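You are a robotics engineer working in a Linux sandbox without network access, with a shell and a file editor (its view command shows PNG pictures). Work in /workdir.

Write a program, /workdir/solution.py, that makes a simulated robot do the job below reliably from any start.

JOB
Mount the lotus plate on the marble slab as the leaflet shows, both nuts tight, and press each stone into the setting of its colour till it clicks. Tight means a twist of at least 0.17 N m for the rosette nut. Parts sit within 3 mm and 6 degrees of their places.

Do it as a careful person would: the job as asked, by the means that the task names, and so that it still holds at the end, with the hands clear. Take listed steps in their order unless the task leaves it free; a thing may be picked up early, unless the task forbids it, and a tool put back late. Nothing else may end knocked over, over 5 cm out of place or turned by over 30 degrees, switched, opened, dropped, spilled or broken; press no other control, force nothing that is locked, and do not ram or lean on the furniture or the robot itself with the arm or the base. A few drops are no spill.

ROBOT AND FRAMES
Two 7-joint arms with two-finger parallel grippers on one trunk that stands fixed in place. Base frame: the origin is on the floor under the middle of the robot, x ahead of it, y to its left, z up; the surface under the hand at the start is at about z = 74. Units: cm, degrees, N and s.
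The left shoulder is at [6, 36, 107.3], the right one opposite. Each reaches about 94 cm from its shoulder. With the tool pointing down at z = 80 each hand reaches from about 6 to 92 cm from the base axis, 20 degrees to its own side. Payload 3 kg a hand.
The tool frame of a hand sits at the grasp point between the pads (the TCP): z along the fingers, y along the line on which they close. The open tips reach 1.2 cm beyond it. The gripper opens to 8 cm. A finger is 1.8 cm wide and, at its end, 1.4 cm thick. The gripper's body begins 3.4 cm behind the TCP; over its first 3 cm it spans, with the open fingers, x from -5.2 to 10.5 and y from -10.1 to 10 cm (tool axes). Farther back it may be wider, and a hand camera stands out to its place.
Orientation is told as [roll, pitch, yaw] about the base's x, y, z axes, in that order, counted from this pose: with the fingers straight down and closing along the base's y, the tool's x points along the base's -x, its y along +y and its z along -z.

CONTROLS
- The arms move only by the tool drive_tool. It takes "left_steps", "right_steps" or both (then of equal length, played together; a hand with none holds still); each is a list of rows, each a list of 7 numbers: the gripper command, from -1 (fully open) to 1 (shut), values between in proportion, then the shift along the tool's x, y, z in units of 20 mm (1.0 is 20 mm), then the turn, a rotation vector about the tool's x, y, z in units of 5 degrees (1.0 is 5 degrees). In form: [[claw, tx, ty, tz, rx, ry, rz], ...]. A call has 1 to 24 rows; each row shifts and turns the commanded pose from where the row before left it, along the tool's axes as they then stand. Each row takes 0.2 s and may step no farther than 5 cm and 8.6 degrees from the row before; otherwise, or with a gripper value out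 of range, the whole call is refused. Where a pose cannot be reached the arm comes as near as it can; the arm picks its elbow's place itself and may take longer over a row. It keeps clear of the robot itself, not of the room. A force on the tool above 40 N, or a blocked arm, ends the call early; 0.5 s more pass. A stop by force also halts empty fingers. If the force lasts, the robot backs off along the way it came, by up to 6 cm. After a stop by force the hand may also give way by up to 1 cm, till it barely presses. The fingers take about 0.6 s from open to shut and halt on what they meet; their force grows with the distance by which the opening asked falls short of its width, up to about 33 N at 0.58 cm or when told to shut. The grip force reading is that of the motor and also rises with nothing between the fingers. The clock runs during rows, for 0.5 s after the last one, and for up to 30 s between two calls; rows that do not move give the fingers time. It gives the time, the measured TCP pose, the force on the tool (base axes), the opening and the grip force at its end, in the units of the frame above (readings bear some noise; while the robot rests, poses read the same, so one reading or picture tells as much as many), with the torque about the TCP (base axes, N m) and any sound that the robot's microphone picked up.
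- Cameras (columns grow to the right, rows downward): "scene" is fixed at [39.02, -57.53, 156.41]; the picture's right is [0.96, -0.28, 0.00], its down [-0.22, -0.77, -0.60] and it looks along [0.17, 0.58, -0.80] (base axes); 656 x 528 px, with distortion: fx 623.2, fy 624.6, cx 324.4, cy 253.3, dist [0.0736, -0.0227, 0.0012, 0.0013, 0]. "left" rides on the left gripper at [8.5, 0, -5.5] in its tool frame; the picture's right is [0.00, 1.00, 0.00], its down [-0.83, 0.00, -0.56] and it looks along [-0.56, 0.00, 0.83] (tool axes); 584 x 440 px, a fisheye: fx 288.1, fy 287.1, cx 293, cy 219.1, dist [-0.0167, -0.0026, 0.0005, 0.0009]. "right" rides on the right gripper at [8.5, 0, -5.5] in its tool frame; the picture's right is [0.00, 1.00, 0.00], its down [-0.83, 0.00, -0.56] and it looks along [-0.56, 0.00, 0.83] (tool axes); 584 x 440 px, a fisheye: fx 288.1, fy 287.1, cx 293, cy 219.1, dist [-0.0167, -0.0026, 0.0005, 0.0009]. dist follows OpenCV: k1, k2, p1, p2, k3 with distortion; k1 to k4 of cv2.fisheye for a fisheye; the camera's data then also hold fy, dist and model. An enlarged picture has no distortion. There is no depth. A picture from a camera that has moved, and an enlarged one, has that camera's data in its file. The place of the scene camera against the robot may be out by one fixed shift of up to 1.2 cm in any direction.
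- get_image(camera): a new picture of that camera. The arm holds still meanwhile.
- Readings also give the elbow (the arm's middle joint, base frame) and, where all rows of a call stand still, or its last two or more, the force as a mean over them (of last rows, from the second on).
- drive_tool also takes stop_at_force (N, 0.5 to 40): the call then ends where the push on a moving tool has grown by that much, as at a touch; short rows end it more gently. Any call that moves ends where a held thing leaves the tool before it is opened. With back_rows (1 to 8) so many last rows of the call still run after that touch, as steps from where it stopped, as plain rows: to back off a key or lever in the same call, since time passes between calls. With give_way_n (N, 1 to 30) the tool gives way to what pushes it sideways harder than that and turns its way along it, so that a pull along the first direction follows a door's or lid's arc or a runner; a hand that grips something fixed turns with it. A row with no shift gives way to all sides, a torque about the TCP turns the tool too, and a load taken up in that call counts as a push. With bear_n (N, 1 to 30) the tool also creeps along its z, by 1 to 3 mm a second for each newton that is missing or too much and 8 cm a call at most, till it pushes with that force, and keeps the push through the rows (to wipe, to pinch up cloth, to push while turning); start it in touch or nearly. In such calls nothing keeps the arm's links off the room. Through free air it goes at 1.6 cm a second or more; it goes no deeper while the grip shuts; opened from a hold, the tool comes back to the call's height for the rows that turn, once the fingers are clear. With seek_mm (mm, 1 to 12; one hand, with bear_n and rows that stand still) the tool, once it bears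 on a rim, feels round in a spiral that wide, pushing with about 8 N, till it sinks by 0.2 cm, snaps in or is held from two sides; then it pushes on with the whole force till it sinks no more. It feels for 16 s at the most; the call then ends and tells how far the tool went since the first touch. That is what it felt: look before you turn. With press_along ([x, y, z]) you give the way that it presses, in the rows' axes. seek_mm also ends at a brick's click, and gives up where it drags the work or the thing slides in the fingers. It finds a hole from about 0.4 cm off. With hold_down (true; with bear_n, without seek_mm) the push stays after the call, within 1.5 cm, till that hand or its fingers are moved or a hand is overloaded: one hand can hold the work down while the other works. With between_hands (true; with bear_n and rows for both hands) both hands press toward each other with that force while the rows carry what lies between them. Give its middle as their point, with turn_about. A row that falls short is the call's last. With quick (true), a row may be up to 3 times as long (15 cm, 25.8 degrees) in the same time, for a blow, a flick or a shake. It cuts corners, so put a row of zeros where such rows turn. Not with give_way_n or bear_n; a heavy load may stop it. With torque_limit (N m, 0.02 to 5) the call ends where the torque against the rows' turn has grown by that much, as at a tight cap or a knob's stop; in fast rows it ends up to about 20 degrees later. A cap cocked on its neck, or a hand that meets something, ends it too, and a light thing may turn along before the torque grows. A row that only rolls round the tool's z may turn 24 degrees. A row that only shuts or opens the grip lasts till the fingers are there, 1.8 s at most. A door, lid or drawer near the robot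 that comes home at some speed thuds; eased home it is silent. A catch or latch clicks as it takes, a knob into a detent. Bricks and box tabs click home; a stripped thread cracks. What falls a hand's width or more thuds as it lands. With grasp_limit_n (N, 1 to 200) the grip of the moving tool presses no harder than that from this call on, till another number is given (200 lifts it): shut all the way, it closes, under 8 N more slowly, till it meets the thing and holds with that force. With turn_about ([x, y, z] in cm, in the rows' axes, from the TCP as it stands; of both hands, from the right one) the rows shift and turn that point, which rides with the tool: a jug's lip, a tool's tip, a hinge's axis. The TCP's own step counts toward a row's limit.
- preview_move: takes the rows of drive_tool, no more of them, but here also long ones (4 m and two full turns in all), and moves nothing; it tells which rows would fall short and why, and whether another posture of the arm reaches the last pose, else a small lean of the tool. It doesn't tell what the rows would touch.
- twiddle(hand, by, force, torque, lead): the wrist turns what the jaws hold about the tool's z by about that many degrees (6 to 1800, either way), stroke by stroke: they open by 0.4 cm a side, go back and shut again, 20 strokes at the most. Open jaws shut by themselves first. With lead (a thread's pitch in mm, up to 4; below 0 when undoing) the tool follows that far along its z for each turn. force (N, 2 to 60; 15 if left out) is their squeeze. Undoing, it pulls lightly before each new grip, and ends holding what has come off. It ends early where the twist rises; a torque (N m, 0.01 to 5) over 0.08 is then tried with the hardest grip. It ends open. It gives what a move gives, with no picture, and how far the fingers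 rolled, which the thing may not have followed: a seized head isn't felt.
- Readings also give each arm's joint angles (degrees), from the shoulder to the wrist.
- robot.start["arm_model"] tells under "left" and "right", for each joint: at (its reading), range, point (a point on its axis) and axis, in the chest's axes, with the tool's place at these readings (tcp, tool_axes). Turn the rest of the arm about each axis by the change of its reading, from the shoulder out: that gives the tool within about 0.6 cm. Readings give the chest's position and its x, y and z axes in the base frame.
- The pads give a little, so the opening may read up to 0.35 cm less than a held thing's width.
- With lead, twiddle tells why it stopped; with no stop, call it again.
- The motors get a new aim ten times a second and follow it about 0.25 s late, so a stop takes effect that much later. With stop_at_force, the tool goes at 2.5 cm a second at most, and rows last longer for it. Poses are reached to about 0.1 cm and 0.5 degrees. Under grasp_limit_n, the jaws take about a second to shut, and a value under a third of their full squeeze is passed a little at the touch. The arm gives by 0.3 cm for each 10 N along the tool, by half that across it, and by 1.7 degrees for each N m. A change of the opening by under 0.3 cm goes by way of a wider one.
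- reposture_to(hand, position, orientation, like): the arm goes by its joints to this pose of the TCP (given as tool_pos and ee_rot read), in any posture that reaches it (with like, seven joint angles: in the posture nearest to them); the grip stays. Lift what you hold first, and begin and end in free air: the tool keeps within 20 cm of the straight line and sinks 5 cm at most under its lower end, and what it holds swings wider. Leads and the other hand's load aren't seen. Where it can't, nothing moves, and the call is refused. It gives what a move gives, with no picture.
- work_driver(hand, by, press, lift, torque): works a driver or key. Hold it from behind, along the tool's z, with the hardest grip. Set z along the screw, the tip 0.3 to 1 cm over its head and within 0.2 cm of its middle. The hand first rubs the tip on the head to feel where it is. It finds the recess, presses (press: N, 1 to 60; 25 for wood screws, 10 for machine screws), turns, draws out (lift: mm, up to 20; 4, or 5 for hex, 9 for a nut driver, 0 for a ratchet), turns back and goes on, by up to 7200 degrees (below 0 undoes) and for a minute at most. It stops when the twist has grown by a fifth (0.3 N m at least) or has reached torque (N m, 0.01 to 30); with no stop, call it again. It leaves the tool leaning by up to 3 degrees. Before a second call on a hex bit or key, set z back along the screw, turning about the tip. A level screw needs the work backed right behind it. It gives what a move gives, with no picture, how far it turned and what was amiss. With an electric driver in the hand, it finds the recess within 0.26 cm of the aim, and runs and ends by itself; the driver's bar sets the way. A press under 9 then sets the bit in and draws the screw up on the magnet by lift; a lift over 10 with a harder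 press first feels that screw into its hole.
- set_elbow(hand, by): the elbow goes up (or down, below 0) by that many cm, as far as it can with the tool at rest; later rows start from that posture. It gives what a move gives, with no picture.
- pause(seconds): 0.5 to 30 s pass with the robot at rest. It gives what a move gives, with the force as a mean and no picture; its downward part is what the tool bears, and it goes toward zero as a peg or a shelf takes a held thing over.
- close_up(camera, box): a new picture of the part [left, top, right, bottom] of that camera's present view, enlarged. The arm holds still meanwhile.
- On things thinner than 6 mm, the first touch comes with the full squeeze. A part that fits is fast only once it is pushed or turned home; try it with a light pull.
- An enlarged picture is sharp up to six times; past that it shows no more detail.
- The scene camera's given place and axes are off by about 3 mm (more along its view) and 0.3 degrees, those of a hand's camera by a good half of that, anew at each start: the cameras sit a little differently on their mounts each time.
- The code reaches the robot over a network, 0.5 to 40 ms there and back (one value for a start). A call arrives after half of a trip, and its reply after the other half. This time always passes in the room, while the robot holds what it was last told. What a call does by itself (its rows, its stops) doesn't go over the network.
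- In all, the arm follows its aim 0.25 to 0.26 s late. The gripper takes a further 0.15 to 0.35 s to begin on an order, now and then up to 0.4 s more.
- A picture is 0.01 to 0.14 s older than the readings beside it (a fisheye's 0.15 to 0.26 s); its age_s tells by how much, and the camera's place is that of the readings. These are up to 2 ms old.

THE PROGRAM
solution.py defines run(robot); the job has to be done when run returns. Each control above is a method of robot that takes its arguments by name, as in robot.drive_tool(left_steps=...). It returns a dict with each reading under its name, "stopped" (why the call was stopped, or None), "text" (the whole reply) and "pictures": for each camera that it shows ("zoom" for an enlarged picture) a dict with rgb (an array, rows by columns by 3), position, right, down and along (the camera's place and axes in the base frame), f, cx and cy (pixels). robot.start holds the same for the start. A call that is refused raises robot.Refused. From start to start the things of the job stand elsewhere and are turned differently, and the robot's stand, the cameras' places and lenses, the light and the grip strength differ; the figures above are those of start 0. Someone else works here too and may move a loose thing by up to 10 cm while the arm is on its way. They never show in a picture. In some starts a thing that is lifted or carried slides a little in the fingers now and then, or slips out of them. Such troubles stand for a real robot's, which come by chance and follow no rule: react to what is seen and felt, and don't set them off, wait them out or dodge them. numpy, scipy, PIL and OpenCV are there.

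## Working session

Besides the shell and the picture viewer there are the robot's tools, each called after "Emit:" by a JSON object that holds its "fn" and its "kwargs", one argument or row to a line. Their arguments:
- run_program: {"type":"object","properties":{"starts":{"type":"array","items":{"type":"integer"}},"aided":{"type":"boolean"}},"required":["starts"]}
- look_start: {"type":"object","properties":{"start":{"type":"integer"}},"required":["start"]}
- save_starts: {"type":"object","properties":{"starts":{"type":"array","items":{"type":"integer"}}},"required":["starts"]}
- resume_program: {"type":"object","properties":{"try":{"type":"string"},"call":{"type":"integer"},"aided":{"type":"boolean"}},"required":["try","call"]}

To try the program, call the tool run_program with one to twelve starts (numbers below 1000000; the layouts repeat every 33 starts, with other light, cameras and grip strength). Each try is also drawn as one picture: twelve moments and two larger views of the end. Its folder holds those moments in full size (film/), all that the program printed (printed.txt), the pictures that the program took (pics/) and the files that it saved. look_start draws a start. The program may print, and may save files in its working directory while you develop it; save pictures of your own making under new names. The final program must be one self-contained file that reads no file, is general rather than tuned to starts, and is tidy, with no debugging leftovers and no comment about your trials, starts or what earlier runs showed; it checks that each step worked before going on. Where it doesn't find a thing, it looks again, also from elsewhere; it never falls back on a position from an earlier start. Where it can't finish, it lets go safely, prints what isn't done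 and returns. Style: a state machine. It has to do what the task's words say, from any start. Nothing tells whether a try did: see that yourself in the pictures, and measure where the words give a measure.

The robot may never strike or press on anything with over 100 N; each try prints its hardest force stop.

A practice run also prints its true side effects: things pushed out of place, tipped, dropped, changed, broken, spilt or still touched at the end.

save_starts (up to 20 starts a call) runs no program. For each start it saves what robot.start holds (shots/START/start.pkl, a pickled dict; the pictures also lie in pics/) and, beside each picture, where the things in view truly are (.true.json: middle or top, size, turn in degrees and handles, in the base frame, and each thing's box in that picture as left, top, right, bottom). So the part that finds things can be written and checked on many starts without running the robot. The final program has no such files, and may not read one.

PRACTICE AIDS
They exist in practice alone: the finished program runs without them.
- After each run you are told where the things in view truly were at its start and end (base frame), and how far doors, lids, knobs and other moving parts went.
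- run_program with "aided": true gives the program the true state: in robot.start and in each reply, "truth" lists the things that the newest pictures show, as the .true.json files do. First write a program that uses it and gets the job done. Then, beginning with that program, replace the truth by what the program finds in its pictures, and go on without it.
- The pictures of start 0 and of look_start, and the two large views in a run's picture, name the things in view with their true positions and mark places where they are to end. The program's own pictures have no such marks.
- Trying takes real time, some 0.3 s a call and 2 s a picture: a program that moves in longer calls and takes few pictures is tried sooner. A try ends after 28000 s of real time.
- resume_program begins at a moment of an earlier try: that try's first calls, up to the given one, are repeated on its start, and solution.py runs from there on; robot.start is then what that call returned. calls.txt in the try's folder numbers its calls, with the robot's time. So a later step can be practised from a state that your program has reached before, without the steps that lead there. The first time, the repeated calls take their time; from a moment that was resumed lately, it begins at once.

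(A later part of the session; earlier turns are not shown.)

```bash
cd /workdir; cat mk.sh; wc -l dev/src/*.py; cat dev/src/70_job.py
```

```text
#!/bin/bash
# mk.sh [extra dev files]: concatenates the sources
cd /workdir; cat dev/src/*.py > solution.py; for f in "$@"; do cat dev/$f.py >> solution.py; done
   38 dev/src/00_head.py
  118 dev/src/05_geom.py
   50 dev/src/10_pic.py
  125 dev/src/20_find.py
   88 dev/src/25_edges.py
   25 dev/src/27_colours.py
   60 dev/src/28_evidence.py
  192 dev/src/30_shape.py
  103 dev/src/40_world.py
  260 dev/src/50_arm.py
  116 dev/src/60_plan.py
  628 dev/src/70_job.py
 1803 total


# ---------------------------------------------------------------------------------------------- the state machine

SURVEY = (("left", 56, 18), ("left", 82, 18), ("left", 82, -6), ("right", 56, -6), ("right", 56, -30), ("right", 82, -30))
PATIENCE = 8            # setbacks after which a step of the leaflet is given up
THREAD_TURNS = 2400     # degrees from the stud's tip to the plate
TIGHT = 0.17            # N m
NUT_OPENING = 3.3


def from_slant(degrees):
    """A cost for viewpoints: the line of sight should be so far from the vertical."""
    return lambda sight, tools: np.abs(angle_between(sight, UP) - degrees) / 10


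class Job:
    """Each state is a method that does one step, checks it and returns the next state, or raises a Setback."""

    def __init__(self, robot):
        self.robot, self.world = robot, World()
        self.arms = {side: Arm(robot, side, self.world) for side in SHOULDER}
        self.arm = self.arms["left"]
        self.todo, self.undone = ["plate", "nut", "nut", *STONE_ORDER], []
        self.setbacks = self.searches = self.restagings = 0
        self.calibrated = self.mounted = False
        self.part = None            # the loose part being dealt with; None for the plate
        self.grips, self.shunned = [], []
        self.grip = None            # the grip in force, while the hand carries something
        self.destination = None     # the state that delivers it
        self.last_place = None      # where a missing part was last seen
        self.stud = None            # the stud whose nut is being turned
        self.turned = 0.0           # how far it has been turned

    def run(self):
        state = self.survey
        while state is not None:
            try:
                state = state()
            except (Setback, self.robot.Refused) as trouble:
                print(f"{state.__name__}: {trouble}")
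                self.setbacks += 1
                state = self.recover if state not in (self.recover, self.finish) or self.setbacks < 2 * PATIENCE else None
        left_over = self.undone + self.todo
        print("Not done: " + ", ".join(left_over) if left_over else "The plate is mounted, both nuts are tight and all stones are set.")

    # ------------------------------------------------------------------------------------------ looking

    def use(self, arm):
        """Makes this the working arm and parks the other one."""
        for other in self.arms.values():
            if other is not arm:
                other.park()
        self.arm = arm

    def look(self, target, distance, radius, cost, off_axis=(10.0, 34.0), arms=None):
        """A picture of the target from the cheapest free viewpoint."""
        options = []
        for arm in [self.arm] if self.grip else arms or self.arms.values():
            tools, sight = arm.viewpoints(target, distance, off_axis)
            if len(sight):
                costs = cost(sight, tools) + arm.effort(tools) + arm.awkwardness(tools) + (arm is not self.arm)
                options += [(costs[k], arm, tools[k]) for k in np.argsort(costs)[:6]]
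        for _, arm, tool in sorted(options, key=lambda option: option[0]):
            self.use(arm)
            if arm.go(tool):
                if not self.grip:
                    arm.set_opening(8.0)
                return arm.picture(target, radius)
        raise Setback("there is no free view of the place")

    def look_twice(self, target, distance, radius, arms=None):
        """One picture from above and one from aside."""
        first = self.look(target, distance, radius, from_slant(0), arms=arms)
        earlier = first.camera.p - target

        def cost(sight, tools):
            return from_slant(42)(sight, tools) + np.maximum(35 - angle_between(sight, earlier), 0) / 5

        return [first, self.look(target, distance, radius, cost, arms=[self.arm])]

    def overview(self, attempt):
        """Pictures of the whole work place, from other sides at each attempt."""
        def cost(sight, tools):
            wanted = turn(130 * attempt, 25 * min(attempt, 1))[:, 2]
            return angle_between(sight, wanted) / 4 + 3 * np.abs(np.sin(np.radians(2 * tools.yaw)))

        return [self.look(np.array([x, y, BOARD_Z]), 34, 18.3, cost, (19.0,), [self.arms[side]]) for side, x, y in SURVEY]

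    def note_parts(self, pictures):
        known = self.world.parts
        known += [part for part in find_parts(pictures, self.world)
                  if all(np.linalg.norm(part.pose.p - other.pose.p) > 1.2 for other in known)]

    def examine(self, place):
        """Measures the parts at this place from close by; returns them."""
        nearer = min(self.arms.values(), key=lambda arm: np.linalg.norm(SHOULDER[arm.side] - place) - 8 * (arm is self.arm))
        found = find_parts(self.look_twice(place, 17, 4, [nearer]), self.world, place)
        for part in found:
            part.examined = np.linalg.norm((part.pose.p - place)[:2]) < 2.2
        kept = [old for old in self.world.parts if np.linalg.norm((old.pose.p - place)[:2]) > 2.0
                and all(np.linalg.norm(old.pose.p - new.pose.p) > 1.2 for new in found if new.examined)]
        self.world.parts = kept + [new for new in found if all(np.linalg.norm(old.pose.p - new.pose.p) > 1.2 for old in kept)]
        return [part for part in found if part.examined]

    def slab_views(self, arm):
        """Four pictures of the slab with the hand turned and tilted differently in each."""
        pictures, taken = [], []
        for pitch, off_axis in ((20, 22.0), (-12, 30.0), (45, 14.0), (0, 22.0)):
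            def cost(sight, tools):
                alike = sum(np.maximum(90 - angle_between(tools.R[..., 1], R[:, 1]), 0) for R in taken)
                return np.abs(angles_of(arm.side, tools)[0][:, 1] - pitch) / 10 + alike / 15

            pictures.append(self.look(self.world.slab.p, 25, 13, cost, (off_axis,), [arm]))
            taken.append(arm.pose.R)
        return pictures

    def measure_plate(self):
        """Measures the plate where it was last seen; tells whether it is still there."""
        world = self.world
        pictures = self.look_twice(world.plate.p, 22, 10.5)
        pose, share = fit_resting(plate_edges(world.filled), world.plate, pictures, 0.5, [world.board, world.slab])
        if share > 0.4:
            world.plate = pose
        return share > 0.4

    def recheck_plate(self):
        """Corrects the mounted plate's place by a picture from where the hand is; tells whether it is still there."""
        world = self.world
        picture = self.arm.picture((world.plate.p + self.arm.pose([0, 0, 4.0])) / 2, 8)
        pose, share = fit_edges(plate_edges(world.filled), world.plate, [picture], 0.3, (20, 20, 1e3, 1e3, 1e3, 10))
        if share > 0.3:
            world.plate = pose
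        return share > 0.3

    # ------------------------------------------------------------------------------------------ states: finding things

    def survey(self):
        world = self.world
        pictures = self.overview(self.searches)
        self.searches += 1
        if world.leaflet is None:
            board = find_board(pictures)
            if board is None:
                raise Setback("the work board was not found")
            for arm in self.arms.values():
                arm.grey[:] = board_colour([picture for picture in pictures if picture.grey is arm.grey], board)
            world.board = fit_edges(BOARD_EDGES, board, pictures, 0.5, LEVEL)[0]
            world.leaflet = find_leaflet(pictures, world.board)
            if world.leaflet is None:
                raise Setback("the leaflet was not found")
        slab = find_slab(pictures, world.leaflet)
        if slab is None:
            raise Setback("the slab was not found")
        self.move_slab(fit_edges(SLAB_EDGES, slab, pictures, 0.9, (0, 0, 10, 1, 1, 0))[0])
        if not self.mounted and not (self.grip and self.part is None):
            world.plate = find_plate(pictures, BOARD_Z, world.leaflet) or find_plate(pictures, world.slab.p[2], world.leaflet)
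        self.note_parts(pictures)
        return self.measure_slab

    def move_slab(self, pose):
        if self.mounted:
            self.world.plate = pose @ self.world.slab.inverse() @ self.world.plate
        self.world.slab = pose

    def measure_slab(self):
        """The slab's exact pose; the first time it also shows how each camera sits on its hand."""
        level, poses = [Pose([0, 0, BOARD_Z + SLAB_SIZE[2]])], []
        for arm in [self.arm] if self.calibrated else [self.arms["right"], self.arms["left"]]:
            pose, share = fit_resting(SLAB_EDGES, self.world.slab, self.slab_views(arm), 0.5, level, not self.calibrated)
            if share < 0.45:
                self.world.slab_lost = True
                raise Setback("the slab is not where it was")
            poses.append(pose)
        self.move_slab(Pose(np.mean([pose.p for pose in poses], 0), Rotation.from_matrix([pose.R for pose in poses]).mean().as_matrix()))
        self.calibrated, self.world.slab_lost = True, False
        return self.destination if self.grip else self.choose

    def choose(self):
        if not self.todo:
            return self.finish
        if self.stud is not None:
            return self.tighten if self.turned > THREAD_TURNS else self.run_down
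        return self.locate_plate if self.todo[0] == "plate" else self.locate_part

    def advance(self):
        """Ticks off the present step of the leaflet."""
        self.todo.pop(0)
        self.setbacks = self.searches = self.restagings = 0
        self.shunned, self.last_place, self.stud = [], None, None
        return self.choose

    def locate_plate(self):
        world = self.world
        self.part = None
        if world.plate is not None and not self.measure_plate():
            pictures = [self.look(world.plate.p, 34, 20, from_slant(0), (19.0,))]
            world.plate = find_plate(pictures, float(world.floor(world.plate.p)), world.leaflet)
            if world.plate is not None and not self.measure_plate():
                world.plate = None
        if world.plate is None:
            raise Setback("the plate was not found")
        off = world.slab.inverse() @ world.plate
        if np.hypot(*off.p[:2]) < 0.25 and abs(off.p[2]) < 0.2 and abs(off.yaw) < 2 and off.tilt < 2:
            self.mounted = True
            return self.advance
        world.parts = [part for part in world.parts if min(solid.distance(part.pose.p) for solid in plate_solids(world.plate)) > 0.7]
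        holds = ways_to_hold(BOSS)
        holds = holds[(holds.fingertips(BOSS) > 0.92) & (holds.poses.tilt > 150) & (np.abs(holds.poses.p[:, 0]) < 0.45)]
        holds = Holds((holds.poses[:, None] @ SPINS[None]).flat(), *np.repeat([holds.widths, holds.costs], len(SPINS.p), axis=1))
        seat = (world.slab @ BOSS_MIDDLE).flat()
        self.grips = plan_grips(self.arms.values(), (world.plate @ BOSS_MIDDLE).flat(), holds, ["red"], self.shunned,
                                lambda arm, some: delivery_costs(arm, seat, some, PLATE_PIECES)[1][:, 0], spare=0.55)
        self.destination = self.mount_plate
        return self.pick

    def locate_part(self):
        """Examines the likeliest candidate for the part that is needed next."""
        kind, parts = self.todo[0], self.world.parts
        kinds = [part.kind for part in parts]
        suspects = sorted((part for part in parts if part.kind == kind), key=lambda part: (not part.examined, -part.lead))
        if not suspects and self.last_place is None:
            suspects = sorted((part for part in parts if not part.examined and (
                self.searches > 1 or part.pose.tilt > 50 or kinds.count(part.kind) > self.todo.count(part.kind))), key=lambda part: -part.clarity)
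        if not suspects:
            return self.search
        suspect = suspects[0]
        found = [part for part in self.examine(suspect.pose.p) if part.kind == kind]
        if not found:
            if suspect.kind == kind and (suspect.examined or suspect.clarity > 1.4):
                self.last_place = suspect.pose.p
            return self.locate_part
        self.part = max(found, key=lambda part: part.clarity)
        return self.plan_pick

    def search(self):
        """Looks for a missing part: first round its last place, then everywhere."""
        if self.last_place is not None:
            place, self.last_place = self.last_place * [1, 1, 0] + BOARD_Z * UP, None
            self.note_parts(self.look_twice(place, 28, 15))
            return self.locate_part
        if self.searches > 3:
            self.setbacks = PATIENCE
            raise Setback(f"the {self.todo[0]} was not found")
        self.note_parts(self.overview(self.searches))
        self.searches += 1
        return self.locate_part

    # ------------------------------------------------------------------------------------------ states: picking up and setting down

    def seats(self):
        """The poses at which the part that is needed next may be delivered."""
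        if self.todo[0] != "nut":
            return self.world.seat(self.todo[0]) @ SPINS
        seats = [self.world.nut_seat(stud, 0.9) @ SPINS for stud in STUDS if stud not in self.world.nuts]
        return Pose(np.vstack([seat.p for seat in seats]), np.vstack([seat.R for seat in seats]))

    def fit_for_seat(self, holds):
        """Which of these holds leave the lower end of the part free to enter its seat."""
        kind = self.todo[0]
        tips = holds.fingertips(SHAPES[kind])
        if kind == "nut":
            return (tips > 0.15) & (holds.poses.tilt > 174) & (np.abs(holds.poses.p[:, 0]) < 0.35)
        return (tips > mouth(kind)[1] - SETTING_FLOOR + 0.1) & (holds.poses.tilt > 125)

    def plan_restaging(self, part, skewed=False):
        holds = ways_to_hold(part.shape)
        holds = Holds(holds.poses, holds.widths, holds.costs + set_down_costs(part.shape, holds.poses).min(1))
        body = Pose(part.pose.p, turn(np.degrees(np.arctan2(part.pose.axis[1], part.pose.axis[0])), part.pose.tilt))
        return plan_grips(self.arms.values(), body @ (SKEWED_SPINS if skewed else SPINS), holds, [part], self.shunned,
                          spare=0.75 if skewed else 0.45)

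    def plan_pick(self):
        """Straight to the seat if that can be; else the part, or one that is in the way, is first stood on a free spot."""
        part = self.part
        self.grips, self.destination = [], self.start_nut if part.kind == "nut" else self.press_stone
< truncated lines 294-355 >
...        if not self.arm.holds(self.grip.width):
                    raise Setback("it slipped out on the way")
                return k
        return None

    def present_hold(self):
        return Holds(self.grip.hold.flat(), np.array([self.grip.width]), np.zeros(1))

    def measure_hold(self):
        """Measures how far the part has slid down or tipped between the fingers; tells whether that is little."""
        arm, grip, kind = self.arm, self.grip, self.part.kind
        middle = Pose(grip.hold.p)
        views = views_of([arm.picture(arm.pose(middle.p), 2.6)], arm.pose(middle.p))
        tool = arm.pose

        def score(moved):
            strain = np.sum((moved.p - middle.p) ** 2) / 3 + (moved.tilt / 45) ** 2
            return likeness(kind, tool @ moved @ Pose(R=grip.hold.R), views, least=0.0)[0] / SHAPES[kind].section - strain

        moved, best = climb(score, middle, [np.r_[0.2 * arm.upward() @ tool.R, 0, 0, 0], [0, 0, 0, 0, 8, 0]])
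        DEBUG('hold', kind, moved.p - middle.p, Rotation.from_matrix(moved.R).as_rotvec(degrees=True)[1], best, score(middle))
        slid = best > score(middle) + 0.3 and (np.linalg.norm(moved.p - middle.p) > 0.3 or moved.tilt > 8)
        if slid:
            grip.hold = moved @ Pose(R=grip.hold.R)
            arm.load = grip.hold(self.part.shape.hull)
        return not slid

    def let_go(self, opening, height=3.5):
        self.arm.set_opening(opening)
        self.arm.load, self.grip = (), None
        self.arm.rise(height)

    def free_spots(self):
        """Level places with room round them that both hands reach well."""
        world = self.world
        spots = grid(range(40, 76, 2), range(-30, 31, 2), [0])
        spots[:, 2] = world.floor(spots)
        level = np.ptp(world.floor(spots[:, None] + grid((-3, 3), (-3, 3), [0])), axis=1) < 0.1
        room = world.distance(spots + UP, ("table", "board"), 8.0)
        stretch = np.max([np.linalg.norm((spots - shoulder)[:, :2], axis=1) for shoulder in SHOULDER.values()], axis=0)
        costs = (8 - room) / 2 + np.maximum(stretch - 70, 0) / 5 + np.linalg.norm(spots - self.arm.pose.p, axis=1) / 25
        chosen = []
        for k in np.argsort(costs):
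            if level[k] and room[k] > 2.5 and spots[k, 2] < BOARD_Z + 0.1 and all(np.linalg.norm(spots[k] - spot) > 5 for spot in chosen):
                chosen.append(spots[k])
        return chosen[:8]

    def set_down(self):
        """Stands the part on a free spot, or turns it as far toward standing as this hold allows."""
        arm, part, grip = self.arm, self.part, self.grip
        self.measure_hold()
        outcomes = np.minimum(set_down_costs(part.shape, grip.hold.flat())[0], 30 + slant_cost(SET_DOWN_PITCHES))
        for spot in self.free_spots():
            yaw, choice = grid(range(0, 360, 20), np.argsort(outcomes)[:3]).astype(int).T
            bodies = Pose(R=hand_turn(yaw, SET_DOWN_PITCHES[choice])) @ grip.hold
            bodies = Pose(spot + part.shape.depth(bodies.axis)[:, None] * UP, bodies.R)
            tools = bodies @ grip.hold.inverse()
            k = self.bring(tools, arm.costs(tools, grip.width + 1.2) + outcomes[choice], 3.5 * UP)
            if k is not None:
                break
        else:
            raise Setback("no free spot could be reached")
        arm.slide(tools[k].shifted(-0.12 * UP), 0.4, stop_at_force=2.5)
        self.world.parts.append(Part(part.kind, arm.pose @ grip.hold, part.clarity, part.lead, True))
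        self.let_go(grip.width + 1.2)
        self.restagings += 1
        if self.restagings > 5:
            raise Setback("it could not be stood upright")
        return self.choose

    # ------------------------------------------------------------------------------------------ states: the plate

    def mount_plate(self):
        arm, grip, world = self.arm, self.grip, self.world
        tools, costs = delivery_costs(arm, (world.slab @ BOSS_MIDDLE).flat(), self.present_hold())
        if self.bring(tools[0], costs[0], 3.0 * world.slab.axis) is None:
            raise Setback("the plate cannot be brought over the slab")
        picture = arm.picture(arm.pose(grip.hold.p), 8)
        expected = arm.pose @ grip.hold @ BOSS_MIDDLE.inverse()
        seen, share = fit_edges(plate_edges(["red"]), expected, [picture], 0.6, (3, 3, 10, 1, 1, 0.3))
        off = expected.inverse() @ seen
        DEBUG('plate in hand', off.p, Rotation.from_matrix(off.R).as_rotvec(degrees=True), round(share, 2))
        if share > 0.4:
            grip.hold = arm.pose.inverse() @ seen @ BOSS_MIDDLE
        goal = world.slab @ BOSS_MIDDLE @ grip.hold.inverse()
        arm.settle(goal.shifted((STUD_HEIGHT + 0.3) * world.slab.axis))
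        arm.slide(goal.shifted(-0.15 * world.slab.axis), 0.25, stop_at_force=4)
        height = (arm.pose.p - goal.p) @ world.slab.axis
        DEBUG('plate down', round(height, 2), arm.reading("ft_force"))
        if height > STUD_HEIGHT - 0.4 and arm.holds(grip.width) and self.setbacks < PATIENCE:
            world.slab_lost = True
            raise Setback("the plate's holes missed the studs")
        world.plate = world.slab
        self.let_go(grip.width + 1.0)
        self.restagings += 1
        if self.restagings > 2:
            world.slab_lost = True
            raise Setback("the plate does not come to lie on the studs")
        return self.locate_plate

    # ------------------------------------------------------------------------------------------ states: the nuts

    def stroke(self, stud, fingertips, longest):
        """The tool's pose at the start of the best free stroke round the stud, and the stroke's length."""
        arm = self.arm
        tools = self.world.slab @ Pose([stud, 0, fingertips + TIP], hand_turn(np.arange(0, 360, 6)))
        twists = angles_of(arm.side, tools)[1]
        order = np.argsort(-twists)[np.sort(-twists).searchsorted(-140):]
        costs = np.where(twists > -140, arm.costs(tools, NUT_OPENING, skip=[stud]), np.inf)[order]
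        for count in range(longest // 6, 3, -2):
            windows = np.lib.stride_tricks.sliding_window_view(costs, count + 1).mean(1)
            if np.isfinite(windows.min()):
                return tools[order[windows.argmin()]], 6 * count
        raise Setback("the hand has no room to turn the nut")

    def start_nut(self):
        """Sets the nut on a stud's tip and gives it its first turn."""
        arm, grip, world = self.arm, self.grip, self.world
        if not self.fit_for_seat(self.present_hold())[0]:
            return self.set_down
        middle = {stud: world.slab([stud, 0, 0]) for stud in STUDS if stud not in world.nuts}
        stud = min(middle, key=lambda stud: np.linalg.norm(middle[stud] - SHOULDER[arm.side]))
        start, length = self.stroke(stud, 1.0, 216)
        seat = Pose(world.nut_seat(stud, STUD_HEIGHT).p, start.R @ swing(grip.hold.axis, -UP) @ grip.hold.R)
        if self.bring((seat @ grip.hold.inverse()).flat(), np.zeros(1), 2.0 * world.slab.axis) is None:
            return self.set_down
        if not self.measure_hold():
            raise Setback("the nut slid in the fingers")
        if not self.recheck_plate():
            world.slab_lost = True
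            raise Setback("the plate is not where it was")
        goal, up = seat @ grip.hold.inverse(), world.slab.axis
        arm.settle(goal.shifted(0.25 * up), 0.04)
        arm.slide(goal.shifted(-0.8 * up), 0.1, stop_at_force=3)
        DEBUG('nut touch', goal.local(arm.pose.p), arm.reading("ft_force"), length)
        if (goal.p - arm.pose.p) @ up < 0.35:
            arm.seek(-up, 5, 3)
            DEBUG('nut seek', goal.local(arm.pose.p), arm.reading("ft_force"), arm.reply["stopped"])
        if not 0.3 < (goal.p - arm.pose.p) @ up < 0.72 or not arm.holds(grip.width):
            world.slab_lost = True
            raise Setback("the nut did not go onto the stud")
        arm.play([[1, 0, 0, 0.04, 0, 0, 0]], grasp_limit_n=15)
        arm.roll(length, 18)
        arm.set_opening(NUT_OPENING)
        arm.load, self.grip = (), None
        world.nuts.append(stud)
        self.stud, self.turned = stud, length
        return self.run_down

    def regrip_nut(self, start, force):
        arm = self.arm
        arm.set_opening(NUT_OPENING)
        if np.linalg.norm(arm.pose.p - start.p) > 2.5:
            if not arm.go(start.shifted(-3.5 * start.axis), then=[start]):
                raise Setback("the hand cannot get back to the nut")
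        else:
            arm.roll(angles_of(arm.side, arm.pose)[1] - angles_of(arm.side, start)[1] or 0.01)
        if arm.slide(start, 0.4, stop_at_force=6):
            raise Setback("the fingers met something beside the nut")
        arm.settle(start, 0.07)
        if not arm.shut(2 * SHAPES["nut"].radius + 0.04, force):
            self.world.nuts.remove(self.stud)
            self.last_place, self.stud = start.p, None
            raise Setback("the nut is not on its stud")

    def run_down(self):
        """Spins the nut down with a light grip till it meets the plate."""
        start, length = self.stroke(self.stud, 1.0, 216)
        while self.turned < 2 * THREAD_TURNS:
            self.regrip_nut(start, 15)
            stopped = self.arm.roll(length, torque_limit=0.07)
            rolled = angles_of(self.arm.side, start)[1] - angles_of(self.arm.side, self.arm.pose)[1]
            self.turned += max(rolled, 60)
            DEBUG('stroke', round(rolled), round(self.turned), bool(stopped), self.arm.reading("moment"), self.arm.reading("ft_force"), self.arm.gap)
            if self.turned > THREAD_TURNS * (0.7 if stopped else 1.15):
                return self.tighten
        self.setbacks = PATIENCE
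        raise Setback("the nut turns without getting tight")

    def tighten(self):
        """Turns on with the hardest grip till the fingers begin to ride up on the flutes, and measures the twist there."""
        arm = self.arm
        arm.set_opening(NUT_OPENING)
        start, length = self.stroke(self.stud, 0.75, 120)
        unloaded = arm.twist(6)
        self.regrip_nut(start, 200)
        narrowest, twists = arm.gap, []
        for _ in range(length // 2):
            arm.roll(2)
            narrowest = min(narrowest, arm.gap)
            STEP(arm, unloaded)
            if arm.gap > narrowest + 0.055:
                break
            twists = twists + [arm.twist(8) - unloaded] if arm.gap > narrowest + 0.005 else []
        else:
            self.turned += length
            return self.run_down
        DEBUG('twists', np.round(twists, 2).tolist(), narrowest, arm.gap, arm.reading("grasp_force"))
        if not twists or np.mean(twists[-4:]) < TIGHT:
            raise Setback("the nut is not tight yet")
        self.let_go(NUT_OPENING)
        seat = self.world.nut_seat(self.stud)
        views = views_of(self.look_twice(seat.p, 17, 3, [arm]), seat.p)
        seen = climb(lambda pose: likeness("nut", pose, views)[0], seat, FREE_STEPS[:3])[0]
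        DEBUG('nut seat', seat.local(seen.p))
        if seat.local(seen.p)[2] > 0.3:
            raise Setback("the nut is tight before it meets the plate")
        return self.advance

    # ------------------------------------------------------------------------------------------ states: the stones

    def press_stone(self):
        arm, grip, world, name = self.arm, self.grip, self.world, self.todo[0]
        if not self.fit_for_seat(self.present_hold())[0]:
            return self.set_down
        up = world.plate.axis
        tools, costs = delivery_costs(arm, self.seats(), self.present_hold())
        k = self.bring(tools[0], costs[0], 3.0 * up)
        if k is None:
            return self.set_down
        if not self.measure_hold():
            raise Setback("the stone slid in the fingers")
        before = world.plate
        if not self.recheck_plate():
            world.slab_lost = True
            raise Setback("the plate is not where it was")
        DEBUG('plate', before.local(world.plate.p))
        goal = self.seats()[k] @ grip.hold.inverse()
        depth = mouth(name)[1] - SETTING_FLOOR
        arm.settle(goal.shifted((depth + 0.2) * up), 0.04)
        arm.sounds = []
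        arm.slide(goal.shifted(-0.25 * up), 0.12, stop_at_force=5)
        DEBUG('push', name, goal.local(arm.pose.p), arm.reading("ft_force"), arm.sounds)
        if not arm.sounds and arm.holds(grip.width):
            arm.seek(-up, 10, 4)
            DEBUG('seek', name, goal.local(arm.pose.p), arm.reading("ft_force"), arm.sounds, arm.reply["stopped"])
        sunk = (arm.pose.p - goal.p) @ up < depth - 0.1
        if not sunk or not (arm.sounds or arm.resists_pull(up)):
            raise Setback(f"the {name} stone did not click into its setting")
        world.filled.append(name)
        self.let_go(grip.width + RELEASE)
        return self.advance

    # ------------------------------------------------------------------------------------------ states: trouble and the end

    def recover(self):
        """Gets the hand clear after a setback and decides where to take the work up again."""
        arm, world = self.arm, self.world
        if self.grip and not arm.holds(self.grip.width):
            self.last_place, self.grip, arm.load = arm.pose.p, None, ()
            if self.part is None:
                world.plate = None
        if not self.grip and arm.opening == 0:
            arm.set_opening(arm.gap + RELEASE)
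        if arm.room(arm.pose.flat())[0] < 1.5:
            arm.rise(3.0)
        if self.setbacks > PATIENCE:
            return self.give_up
        if world.leaflet is None or world.slab is None or (world.plate is None and not self.grip):
            return self.survey
        if world.slab_lost or not self.calibrated:
            return self.survey if self.setbacks % 2 == 0 and not self.grip else self.find_slab_again
        if self.grip:
            return self.set_down if self.part and self.setbacks % 2 == 0 else self.destination
        return self.choose

    def find_slab_again(self):
        pictures = [self.look(self.world.slab.p, 38, 23, from_slant(0), (14.0,))]
        slab = find_slab(pictures, self.world.leaflet)
        if slab is not None and np.linalg.norm((slab.p - self.world.slab.p)[:2]) > 0.5:
            self.move_slab(fit_edges(SLAB_EDGES, slab, pictures, 0.9, (0, 0, 10, 1, 1, 0))[0])
        return self.measure_slab

    def give_up(self):
        """Leaves the present step undone; what the hand holds is first lowered till it rests, and let go."""
        if self.grip:
            arm = self.arm
            arm.slide(arm.pose.shifted((TABLE_Z - arm.pose.p[2]) * UP), 0.5, stop_at_force=3)
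            self.let_go(self.grip.width + 1.0)
        if not self.mounted or not self.todo:
            return self.finish
        self.undone.append(self.todo[0])
        return self.advance

    def finish(self):
        for arm in self.arms.values():
            arm.park()


def run(robot):
    Job(robot).run()
```

```bash
cd /workdir; cat dev/src/50_arm.py; cat dev/log.py
```

```text
# ---------------------------------------------------------------------------------------------- arms

SHOULDER = {"left": np.array([6.0, 36.0, 107.3]), "right": np.array([6.0, -36.0, 107.3])}
MIDDLE_YAW = {"left": -45.0, "right": 45.0}     # of the tool against the arm's bearing, last joint at its middle
YAW_RANGE = 152.0
WRIST_BACK, WRIST_OFFSET, WRIST_REACH = 21.0, 8.8, 70.8
TIP = 1.22                                      # how far the fingers reach beyond the TCP
PAD_HALF_WIDTH = 0.9
MAX_SLANT = 60.0


def slant_cost(slant):
    return (slant / 35) ** 2


def finger_points(gap):
    across = np.linspace(-PAD_HALF_WIDTH, PAD_HALF_WIDTH, 5)
    finger = [grid(across, np.linspace(0, 1.4, 4), [TIP])]
    for z, thickness in ((0.6, 1.5), (0.0, 1.7), (-1.0, 2.15), (-2.1, 2.6), (-3.2, 2.6)):
        finger += [grid(across[::2], [0, thickness], [z]), grid(across[::4], [thickness / 2], [z])]
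    finger = np.vstack(finger) + [0, gap / 2, 0]
    return finger, finger * [1, -1, 1]


def hand_points(gap, load=()):
    """Points on the hand in the tool's frame, and the room that each must be given."""
    ring = np.arange(10) * np.pi / 5
    body = np.vstack([
        grid([-2.1, 0, 2.1], np.linspace(-10.3, 10.3, 13), [-3.4]),
        grid([-3.1, 3.1], np.linspace(-10.3, 10.3, 5), [-6.0, -9.5]),
        grid([-5.2], [-1.6, 0, 1.6], [-4.2, -8.2]), grid([-3.0], [-1.6, 1.6], [-4.2]),
        grid([9.4], [-2.3, 0, 2.3], [-4.7]), grid([11.0], [-2.3, 0, 2.3], [-7.0]), grid([5.0, 7.3], [-2.3, 2.3], [-6.0]),
        *[np.column_stack([4.5 * np.cos(ring), 4.5 * np.sin(ring), 0 * ring + z]) for z in (-11.0, -15.0)]])
    points = np.vstack([*finger_points(gap), np.reshape(load, (-1, 3)), body])
    return points, np.r_[np.zeros(len(points) - len(body)), np.full(len(body), 0.35)]


def wrist_of(side, tool):
    """The middle of the wrist for a pose of the tool."""
    back = tool.p - WRIST_BACK * tool.axis
    home = SHOULDER[side] - back
    return back + WRIST_OFFSET * unit(home - (home * tool.axis).sum(-1, keepdims=True) * tool.axis)


def angles_of(side, tool):
    """Yaw, pitch and roll of the tool, and how far the yaw is from the middle of the last joint's range."""
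    roll, pitch, yaw = Rotation.from_matrix(tool.R @ FINGERS_DOWN).as_euler("xyz", degrees=True).T
    out = tool.p - SHOULDER[side]
    middle = np.degrees(np.arctan2(out[..., 1], out[..., 0])) + MIDDLE_YAW[side]
    twist = wrap(yaw - middle)
    return np.stack([middle + twist, pitch, roll], -1), twist


def spare_reach(side, tool):
    """How much farther the arm could stretch; below zero where it cannot take the pose."""
    spare = WRIST_REACH - np.linalg.norm(wrist_of(side, tool) - SHOULDER[side], axis=-1)
    return np.where(np.abs(angles_of(side, tool)[1]) > YAW_RANGE, -1.0, spare)


def glide(side, stops, step, degrees):
    """Poses along straight legs through the stops, with a halt at each corner."""
    places, angles = [stops[0].p], [angles_of(side, stops[0])[0]]
    for stop in stops[1:]:
        shift, change = stop.p - places[-1], angles_of(side, stop)[0] - angles[-1]
        count = int(max(np.linalg.norm(shift) / step, np.abs(change).sum() / degrees)) + 1
        shares = np.minimum(np.arange(1, count + 1 + (stop is not stops[-1])) / count, 1)[:, None]
        places += list(places[-1] + shares * shift)
        angles += list(angles[-1] + shares * change)
    return Pose(places, hand_turn(*np.array(angles).T))


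class Arm:
    """One arm with its gripper and camera."""

    def __init__(self, robot, side, world):
        self.robot, self.side, self.world = robot, side, world
        self.reply = robot.start
        self.opening = 8.0
        self.load = ()
        self.mount, self.grey = np.zeros(6), np.full(3, 85.0)
        self.sounds = []
        self.lens = robot.start["pictures"].get(side) or robot.get_image(camera=side)["pictures"][side]
        self.eye = self.pose.inverse() @ camera_pose(self.lens)
        self.rest = Pose([35.0, 1.25 * SHOULDER[side][1], 105.0], FINGERS_DOWN)

    def reading(self, name):
        return np.array(self.reply[f"{self.side}_{name}"], float)

    @property
    def pose(self):
        return Pose(self.reading("tool_pos"), hand_turn(*self.reading("ee_rot")[::-1]))

    @property
    def gap(self):
        return float(self.reading("finger_gap"))

    def rows(self, path):
        steps = path[:-1].inverse() @ path[1:]
        turns = Rotation.from_matrix(steps.R).as_rotvec(degrees=True)
        return np.column_stack([np.full(len(turns), 1 - self.opening / 4), steps.p / 2, turns / 5]).tolist()

    def play(self, rows, **options):
        """Runs the rows; returns why they were stopped, if they were."""
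        for first in range(0, len(rows), 24):
            self.reply = self.robot.drive_tool(**{f"{self.side}_steps": rows[first:first + 24]}, **options)
            self.sounds += [self.reply["heard"]] if self.reply.get("heard") else []
            if self.reply["stopped"]:
                return self.reply["stopped"]
        return None

    def slide(self, goal, step=2.0, **options):
        return self.play(self.rows(glide(self.side, [self.pose, goal], step, 8.0)), **options)

    def settle(self, goal, within=0.05):
        """Corrects the pose till the tool is measured to be at the goal."""
        for _ in range(5):
            error = self.pose.inverse() @ goal
            if np.linalg.norm(error.p) < within and Rotation.from_matrix(error.R).magnitude() < 0.012:
                return
            if self.slide(goal):
                raise Setback("the hand was stopped")

    def roll(self, degrees, step=24.0, **options):
        """Turns the hand about its fingers' direction."""
        count = int(np.ceil(abs(degrees) / step))
        return self.play([[1 - self.opening / 4, 0, 0, 0, 0, 0, degrees / count / 5]] * count, **options)

    def seek(self, direction, force, width):
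        """Bears on a rim with what is held and feels round for the hole, `width` mm wide."""
        self.play([[1, 0, 0, 0, 0, 0, 0]] * 3, bear_n=force, seek_mm=width, press_along=(direction @ self.pose.R).tolist())

    def resists_pull(self, direction):
        """Tries with a light pull whether what is held is fast."""
        start = self.pose
        self.slide(start.shifted(0.8 * direction), 0.1, stop_at_force=4 + max(self.reading("ft_force") @ direction, 0))
        return (self.pose.p - start.p) @ direction < 0.3

    def set_opening(self, opening):
        if abs(opening - self.opening) > 0.02:
            self.opening = float(min(opening, 8.0))
            self.play([[1 - self.opening / 4, 0, 0, 0, 0, 0, 0]] * 2)

    def shut(self, width, force=200):
        """Closes the fingers; tells whether they hold something of this width."""
        self.opening = 0.0
        self.play([[1, 0, 0, 0, 0, 0, 0]] * 2, grasp_limit_n=force)
        return self.holds(width)

    def holds(self, width):
        return self.opening == 0 and -0.4 < self.gap - width < 0.3

    def twist(self, readings):
        """The mean torque against a roll of the hand."""
        total = 0.0
        for _ in range(readings):
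            self.reply = self.robot.pause(seconds=0.5)
            total -= self.reading("moment") @ self.pose.axis
        return total / readings

    def upward(self, tool=None):
        """The most upward direction that lies between the pads."""
        closing = (tool or self.pose).R[:, 1]
        return unit(UP - closing[2] * closing)

    def rise(self, height):
        return self.slide(self.pose.shifted(height * self.upward()), 1.0)

    def clearances(self, tools, gap=None, load=None, skip=()):
        """For each of these poses, how far the points of the hand, its load and the wrist are from anything."""
        gap = max(self.opening, self.gap) if gap is None else gap
        points, margins = hand_points(gap, self.load if load is None else load)
        hand = self.world.distance(tools(points), skip, 2.0) - margins
        return np.column_stack([hand, self.world.distance(wrist_of(self.side, tools), skip, 10.0) - 8.0])

    def room(self, tools, **options):
        return self.clearances(tools, **options).min(-1)

    def awkwardness(self, tools):
        twist = angles_of(self.side, tools)[1]
        spare = spare_reach(self.side, tools)
        return np.maximum(np.abs(twist) - 120, 0) / 30 + np.maximum(4 - spare, 0) / 4 + 2 * np.maximum(0.5 - spare, 0)

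    def costs(self, tools, gap, load=(), skip=()):
        """How crowded, slanted and awkward each of these poses is; infinite where the hand cannot be."""
        costs = np.full(len(tools.p), np.inf)
        slant = 180 - tools.tilt
        fit = np.flatnonzero(slant < MAX_SLANT)
        fit = fit[spare_reach(self.side, tools[fit]) > -0.5] if len(fit) else fit
        if len(fit):
            clear = self.clearances(tools[fit], gap, load, skip)
            crowding = np.exp(-clear / 0.25).sum(-1) / 12 + 0.15 / np.maximum(clear.min(-1), 0.05)
            costs[fit] = np.where(clear.min(-1) > 0.08, crowding + slant_cost(slant[fit]) + self.awkwardness(tools[fit]), np.inf)
        return costs

    def can_follow(self, stops):
        """Asks the robot whether the arm can go through these poses from where it is."""
        path = glide(self.side, [self.pose] + list(stops), 100.0, 60.0)
        rows = [row for row in self.rows(path) if np.abs(row[1:]).max() > 1e-6]
        return not rows or "fall short" not in self.robot.preview_move(**{f"{self.side}_steps": rows[:24]})["text"]

    def routes(self, start, goal):
        """Lists of stops that lead from start to goal in free air, the low and short ones first."""
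        ends = self.room(Pose([start.p, goal.p], [start.R, goal.R]))
        wanted = min(1.0, ends.min() - 0.15)
        for rise, retreat in ((None, 0), (0, 0), (2.5, 0), (5, 0), (5, 5), (9, 3), (9, 10), (15, 8), (15, 18), (22, 18)):
            stops = [goal]
            if rise is not None:
                level = max(max(start.p[2], goal.p[2]), min(start.p[2], goal.p[2]) + rise)
                stops = [Pose([end.p[0] - retreat * (end.p[0] > 58), end.p[1], level], end.R) for end in (start, goal)] + stops
            path = glide(self.side, [start] + stops, 1.5, 7.0)
            if spare_reach(self.side, path[1:-1]).min(initial=0) >= min(0, spare_reach(self.side, start), spare_reach(self.side, goal)) - 0.3 \
                    and self.room(path).min() >= wanted:
                yield stops

    def go(self, goal, then=()):
        """Travels to the goal through free air; returns False, unmoved, where no way leads there and on to `then`."""
        for stops in itertools.islice(self.routes(self.pose, goal), 3):
            if self.can_follow(stops + list(then)):
                stopped = self.play(self.rows(glide(self.side, [self.pose] + stops, 3.0 if len(self.load) else 4.5, 8.0)))
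                if stopped:
                    raise Setback(f"the {self.side} hand was stopped on its way: {stopped}")
                return True
        return False

    def park(self):
        """Goes to the resting pose, by the joints if no straight way leads there."""
        if np.linalg.norm(self.pose.p - self.rest.p) > 3 and not self.go(self.rest):
            self.slide(self.pose.shifted([-4.0, 0, max(92 - self.pose.p[2], 0)]))
            self.reply = self.robot.reposture_to(hand=self.side, position=self.rest.p.tolist(), orientation=[0, 0, 0],
                                                 like=list(self.robot.start[f"{self.side}_joint angles"]))

    def picture(self, target, radius):
        """An enlarged picture of a ball about the target, once the hand has come to rest."""
        self.reply = self.robot.pause(seconds=0.5)
        q = (self.pose @ self.eye).local(target)
        middle = [self.lens["cx"], self.lens["cy"]] + self.lens["f"] * unit(q[:2]) * np.arctan2(np.hypot(*q[:2]), q[2])
        half = max(self.lens["f"] * np.arctan(radius / np.linalg.norm(q)), 48)
        size = np.array(self.lens["rgb"].shape[1::-1]) - 1
        half = min(half, size.min() / 2)
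        middle = np.clip(middle, half, size - half)
        box = np.round(np.r_[middle - half, middle + half]).astype(int).tolist()
        fingers = [self.pose(finger + 0.08 * np.sign(finger - finger.mean(0)) * [1, 0, 1]) for finger in finger_points(self.gap)]
        return Picture(self.robot.close_up(camera=self.side, box=box)["pictures"]["zoom"], self.mount, self.grey, fingers)

    def viewpoints(self, target, distance, off_axis=(10.0, 34.0)):
        """Free poses whose camera has the target in sight, and the directions from the target to the camera."""
        yaw, pitch, off = grid(range(0, 360, 15), (-25, -12, 0, 10, 20, 34, 45), np.radians(off_axis)).T
        seen_at = self.eye.p + distance * np.column_stack([-np.sin(off), 0 * off, np.cos(off)])
        tools = Pose(target, hand_turn(yaw, pitch)) @ Pose(-seen_at)
        tools = tools[spare_reach(self.side, tools) > 1.0]
        tools = tools[self.room(tools, gap=8.0) > 1.2]
        sight = unit(tools(self.eye.p) - target)
        free = self.world.distance(target + sight[:, None] * (distance / 6 + np.arange(7))[:, None], ["unseen"]).min(-1, initial=1) > 0.3
        return tools[free], sight[free]

    def effort(self, tools):
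        """A rough measure of the way to these poses."""
        turning = np.abs(angles_of(self.side, tools)[0] - angles_of(self.side, self.pose)[0]).sum(-1)
        return turning / 180 + np.linalg.norm(tools.p - self.pose.p, axis=-1) / 60


import time as _t
np.set_printoptions(suppress=True, linewidth=200)
_F = open('log.txt', 'w', buffering=1)
_print = print
_S = dict(truth=[], short=[])
def print(*a):
    _print(*a, file=_F); _S['short'].append(' '.join(map(str, a)))
def DEBUG(*a):
    _print('   ', *[np.round(x, 2) if isinstance(x, (np.ndarray, float)) else x for x in a], file=_F)
def STEP(arm, unloaded):
    DEBUG('step', round(angles_of(arm.side, arm.pose)[0][0], 1), arm.gap, -arm.reading('moment') @ arm.pose.axis - unloaded)
class _Spy:
    def __init__(s, r): s.r = r
    def __getattr__(s, n):
        f = getattr(s.r, n)
        if n in ('start', 'Refused'): return f
        def g(**k):
            o = f(**k)
            if n == 'close_up':
                _S['truth'] = o.get('truth', []); _S['n'] = _S.get('n', 0) + 1
                DEBUG('pic', _S['n'] - 1)
            if o.get('heard'): DEBUG('heard', o['heard'])
            if o.get('stopped') and 'torque_limit' not in k: DEBUG('stopped', o['stopped'][:110])
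            return o
        return g
def _true(p):
    c = [t for t in _S['truth'] if 'centre' in t and np.linalg.norm(np.array(t['centre']) - p) < 2.5]
    return [(t['name'], t['centre'], t.get('tilt')) for t in c]
def _wrap(name):
    f = getattr(Job, name)
    @functools.wraps(f)
    def g(self):
        a = self.arm; t = _t.process_time()
        _print(f"> {name} {self.todo[:1]} {a.side[0]} t={a.reply['time']:.0f} cpu={t:.0f}", file=_F)
        r = f(self)
        if name in ('plan_pick', 'locate_plate') and r == self.pick and self.grips:
            g = self.grips[0]; p = self.part
            DEBUG('plan', p and (p.kind, p.pose.p.round(2).tolist(), round(p.pose.tilt)), self.destination.__name__, g.arm.side, round(g.cost, 1), angles_of(g.arm.side, g.tool)[0].round(), g.hold.p.round(2), round(g.opening - g.width, 2), p and _true(p.pose.p))
        if name == 'set_down': _S['short'].append('set down ' + self.part.kind)
        if name == 'survey':
            DEBUG('parts', [(p.kind, *p.pose.p[:2].round().tolist(), round(p.pose.tilt)) for p in self.world.parts])
        if name == 'measure_slab':
            DEBUG('slab', self.world.slab.p.round(2), round(self.world.slab.yaw, 2), round(self.world.slab.tilt, 1), [a.mount.round(2) for a in self.arms.values()])
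        return r
    setattr(Job, name, g)
for _n in 'survey measure_slab locate_plate locate_part search plan_pick pick set_down mount_plate start_nut run_down tighten press_stone recover find_slab_again give_up finish'.split():
    _wrap(_n)
def _verdict(job):
    w = job.world; job.grip = None
    job.look(w.slab.p, 24, 13, from_slant(0))
    T = _S['truth']
    if not T: return
    sl = [t for t in T if 'slab' in t['name']][0]; f = Pose(w.slab.p, w.slab.R); f = f.shifted((np.array(sl['centre']) - f([0, 0, -0.4])) * [1, 1, 0]); bad = []
    for n in STONE_ORDER:
        t = [t for t in T if t['name'] == n + ' stone']
        e = f.local(t[0]['centre']) - [*SETTINGS[n], SETTING_FLOOR + SHAPES[n].height / 2 + 0.06] if t else np.full(3, 99.)
        if np.hypot(*e[:2]) > 0.35 or abs(e[2]) > 0.16: bad.append((n, e.round(2).tolist()))
    nuts = [f.local(t['centre']).round(1).tolist() for t in T if 'nut' in t['name']]
    print('VERDICT', 'stones OK' if not bad else bad, nuts)
def run(robot):
    job = Job(_Spy(robot))
    try:
        job.run()
        _verdict(job); job.finish()
    except Exception:
        import traceback; print(traceback.format_exc()[-700:])
    _print(f"cpu {_t.process_time():.0f};", ' | '.join(x[:700 if 'File' in x or 'VERD' in x else 70] for x in _S['short'])[-1100:])
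```

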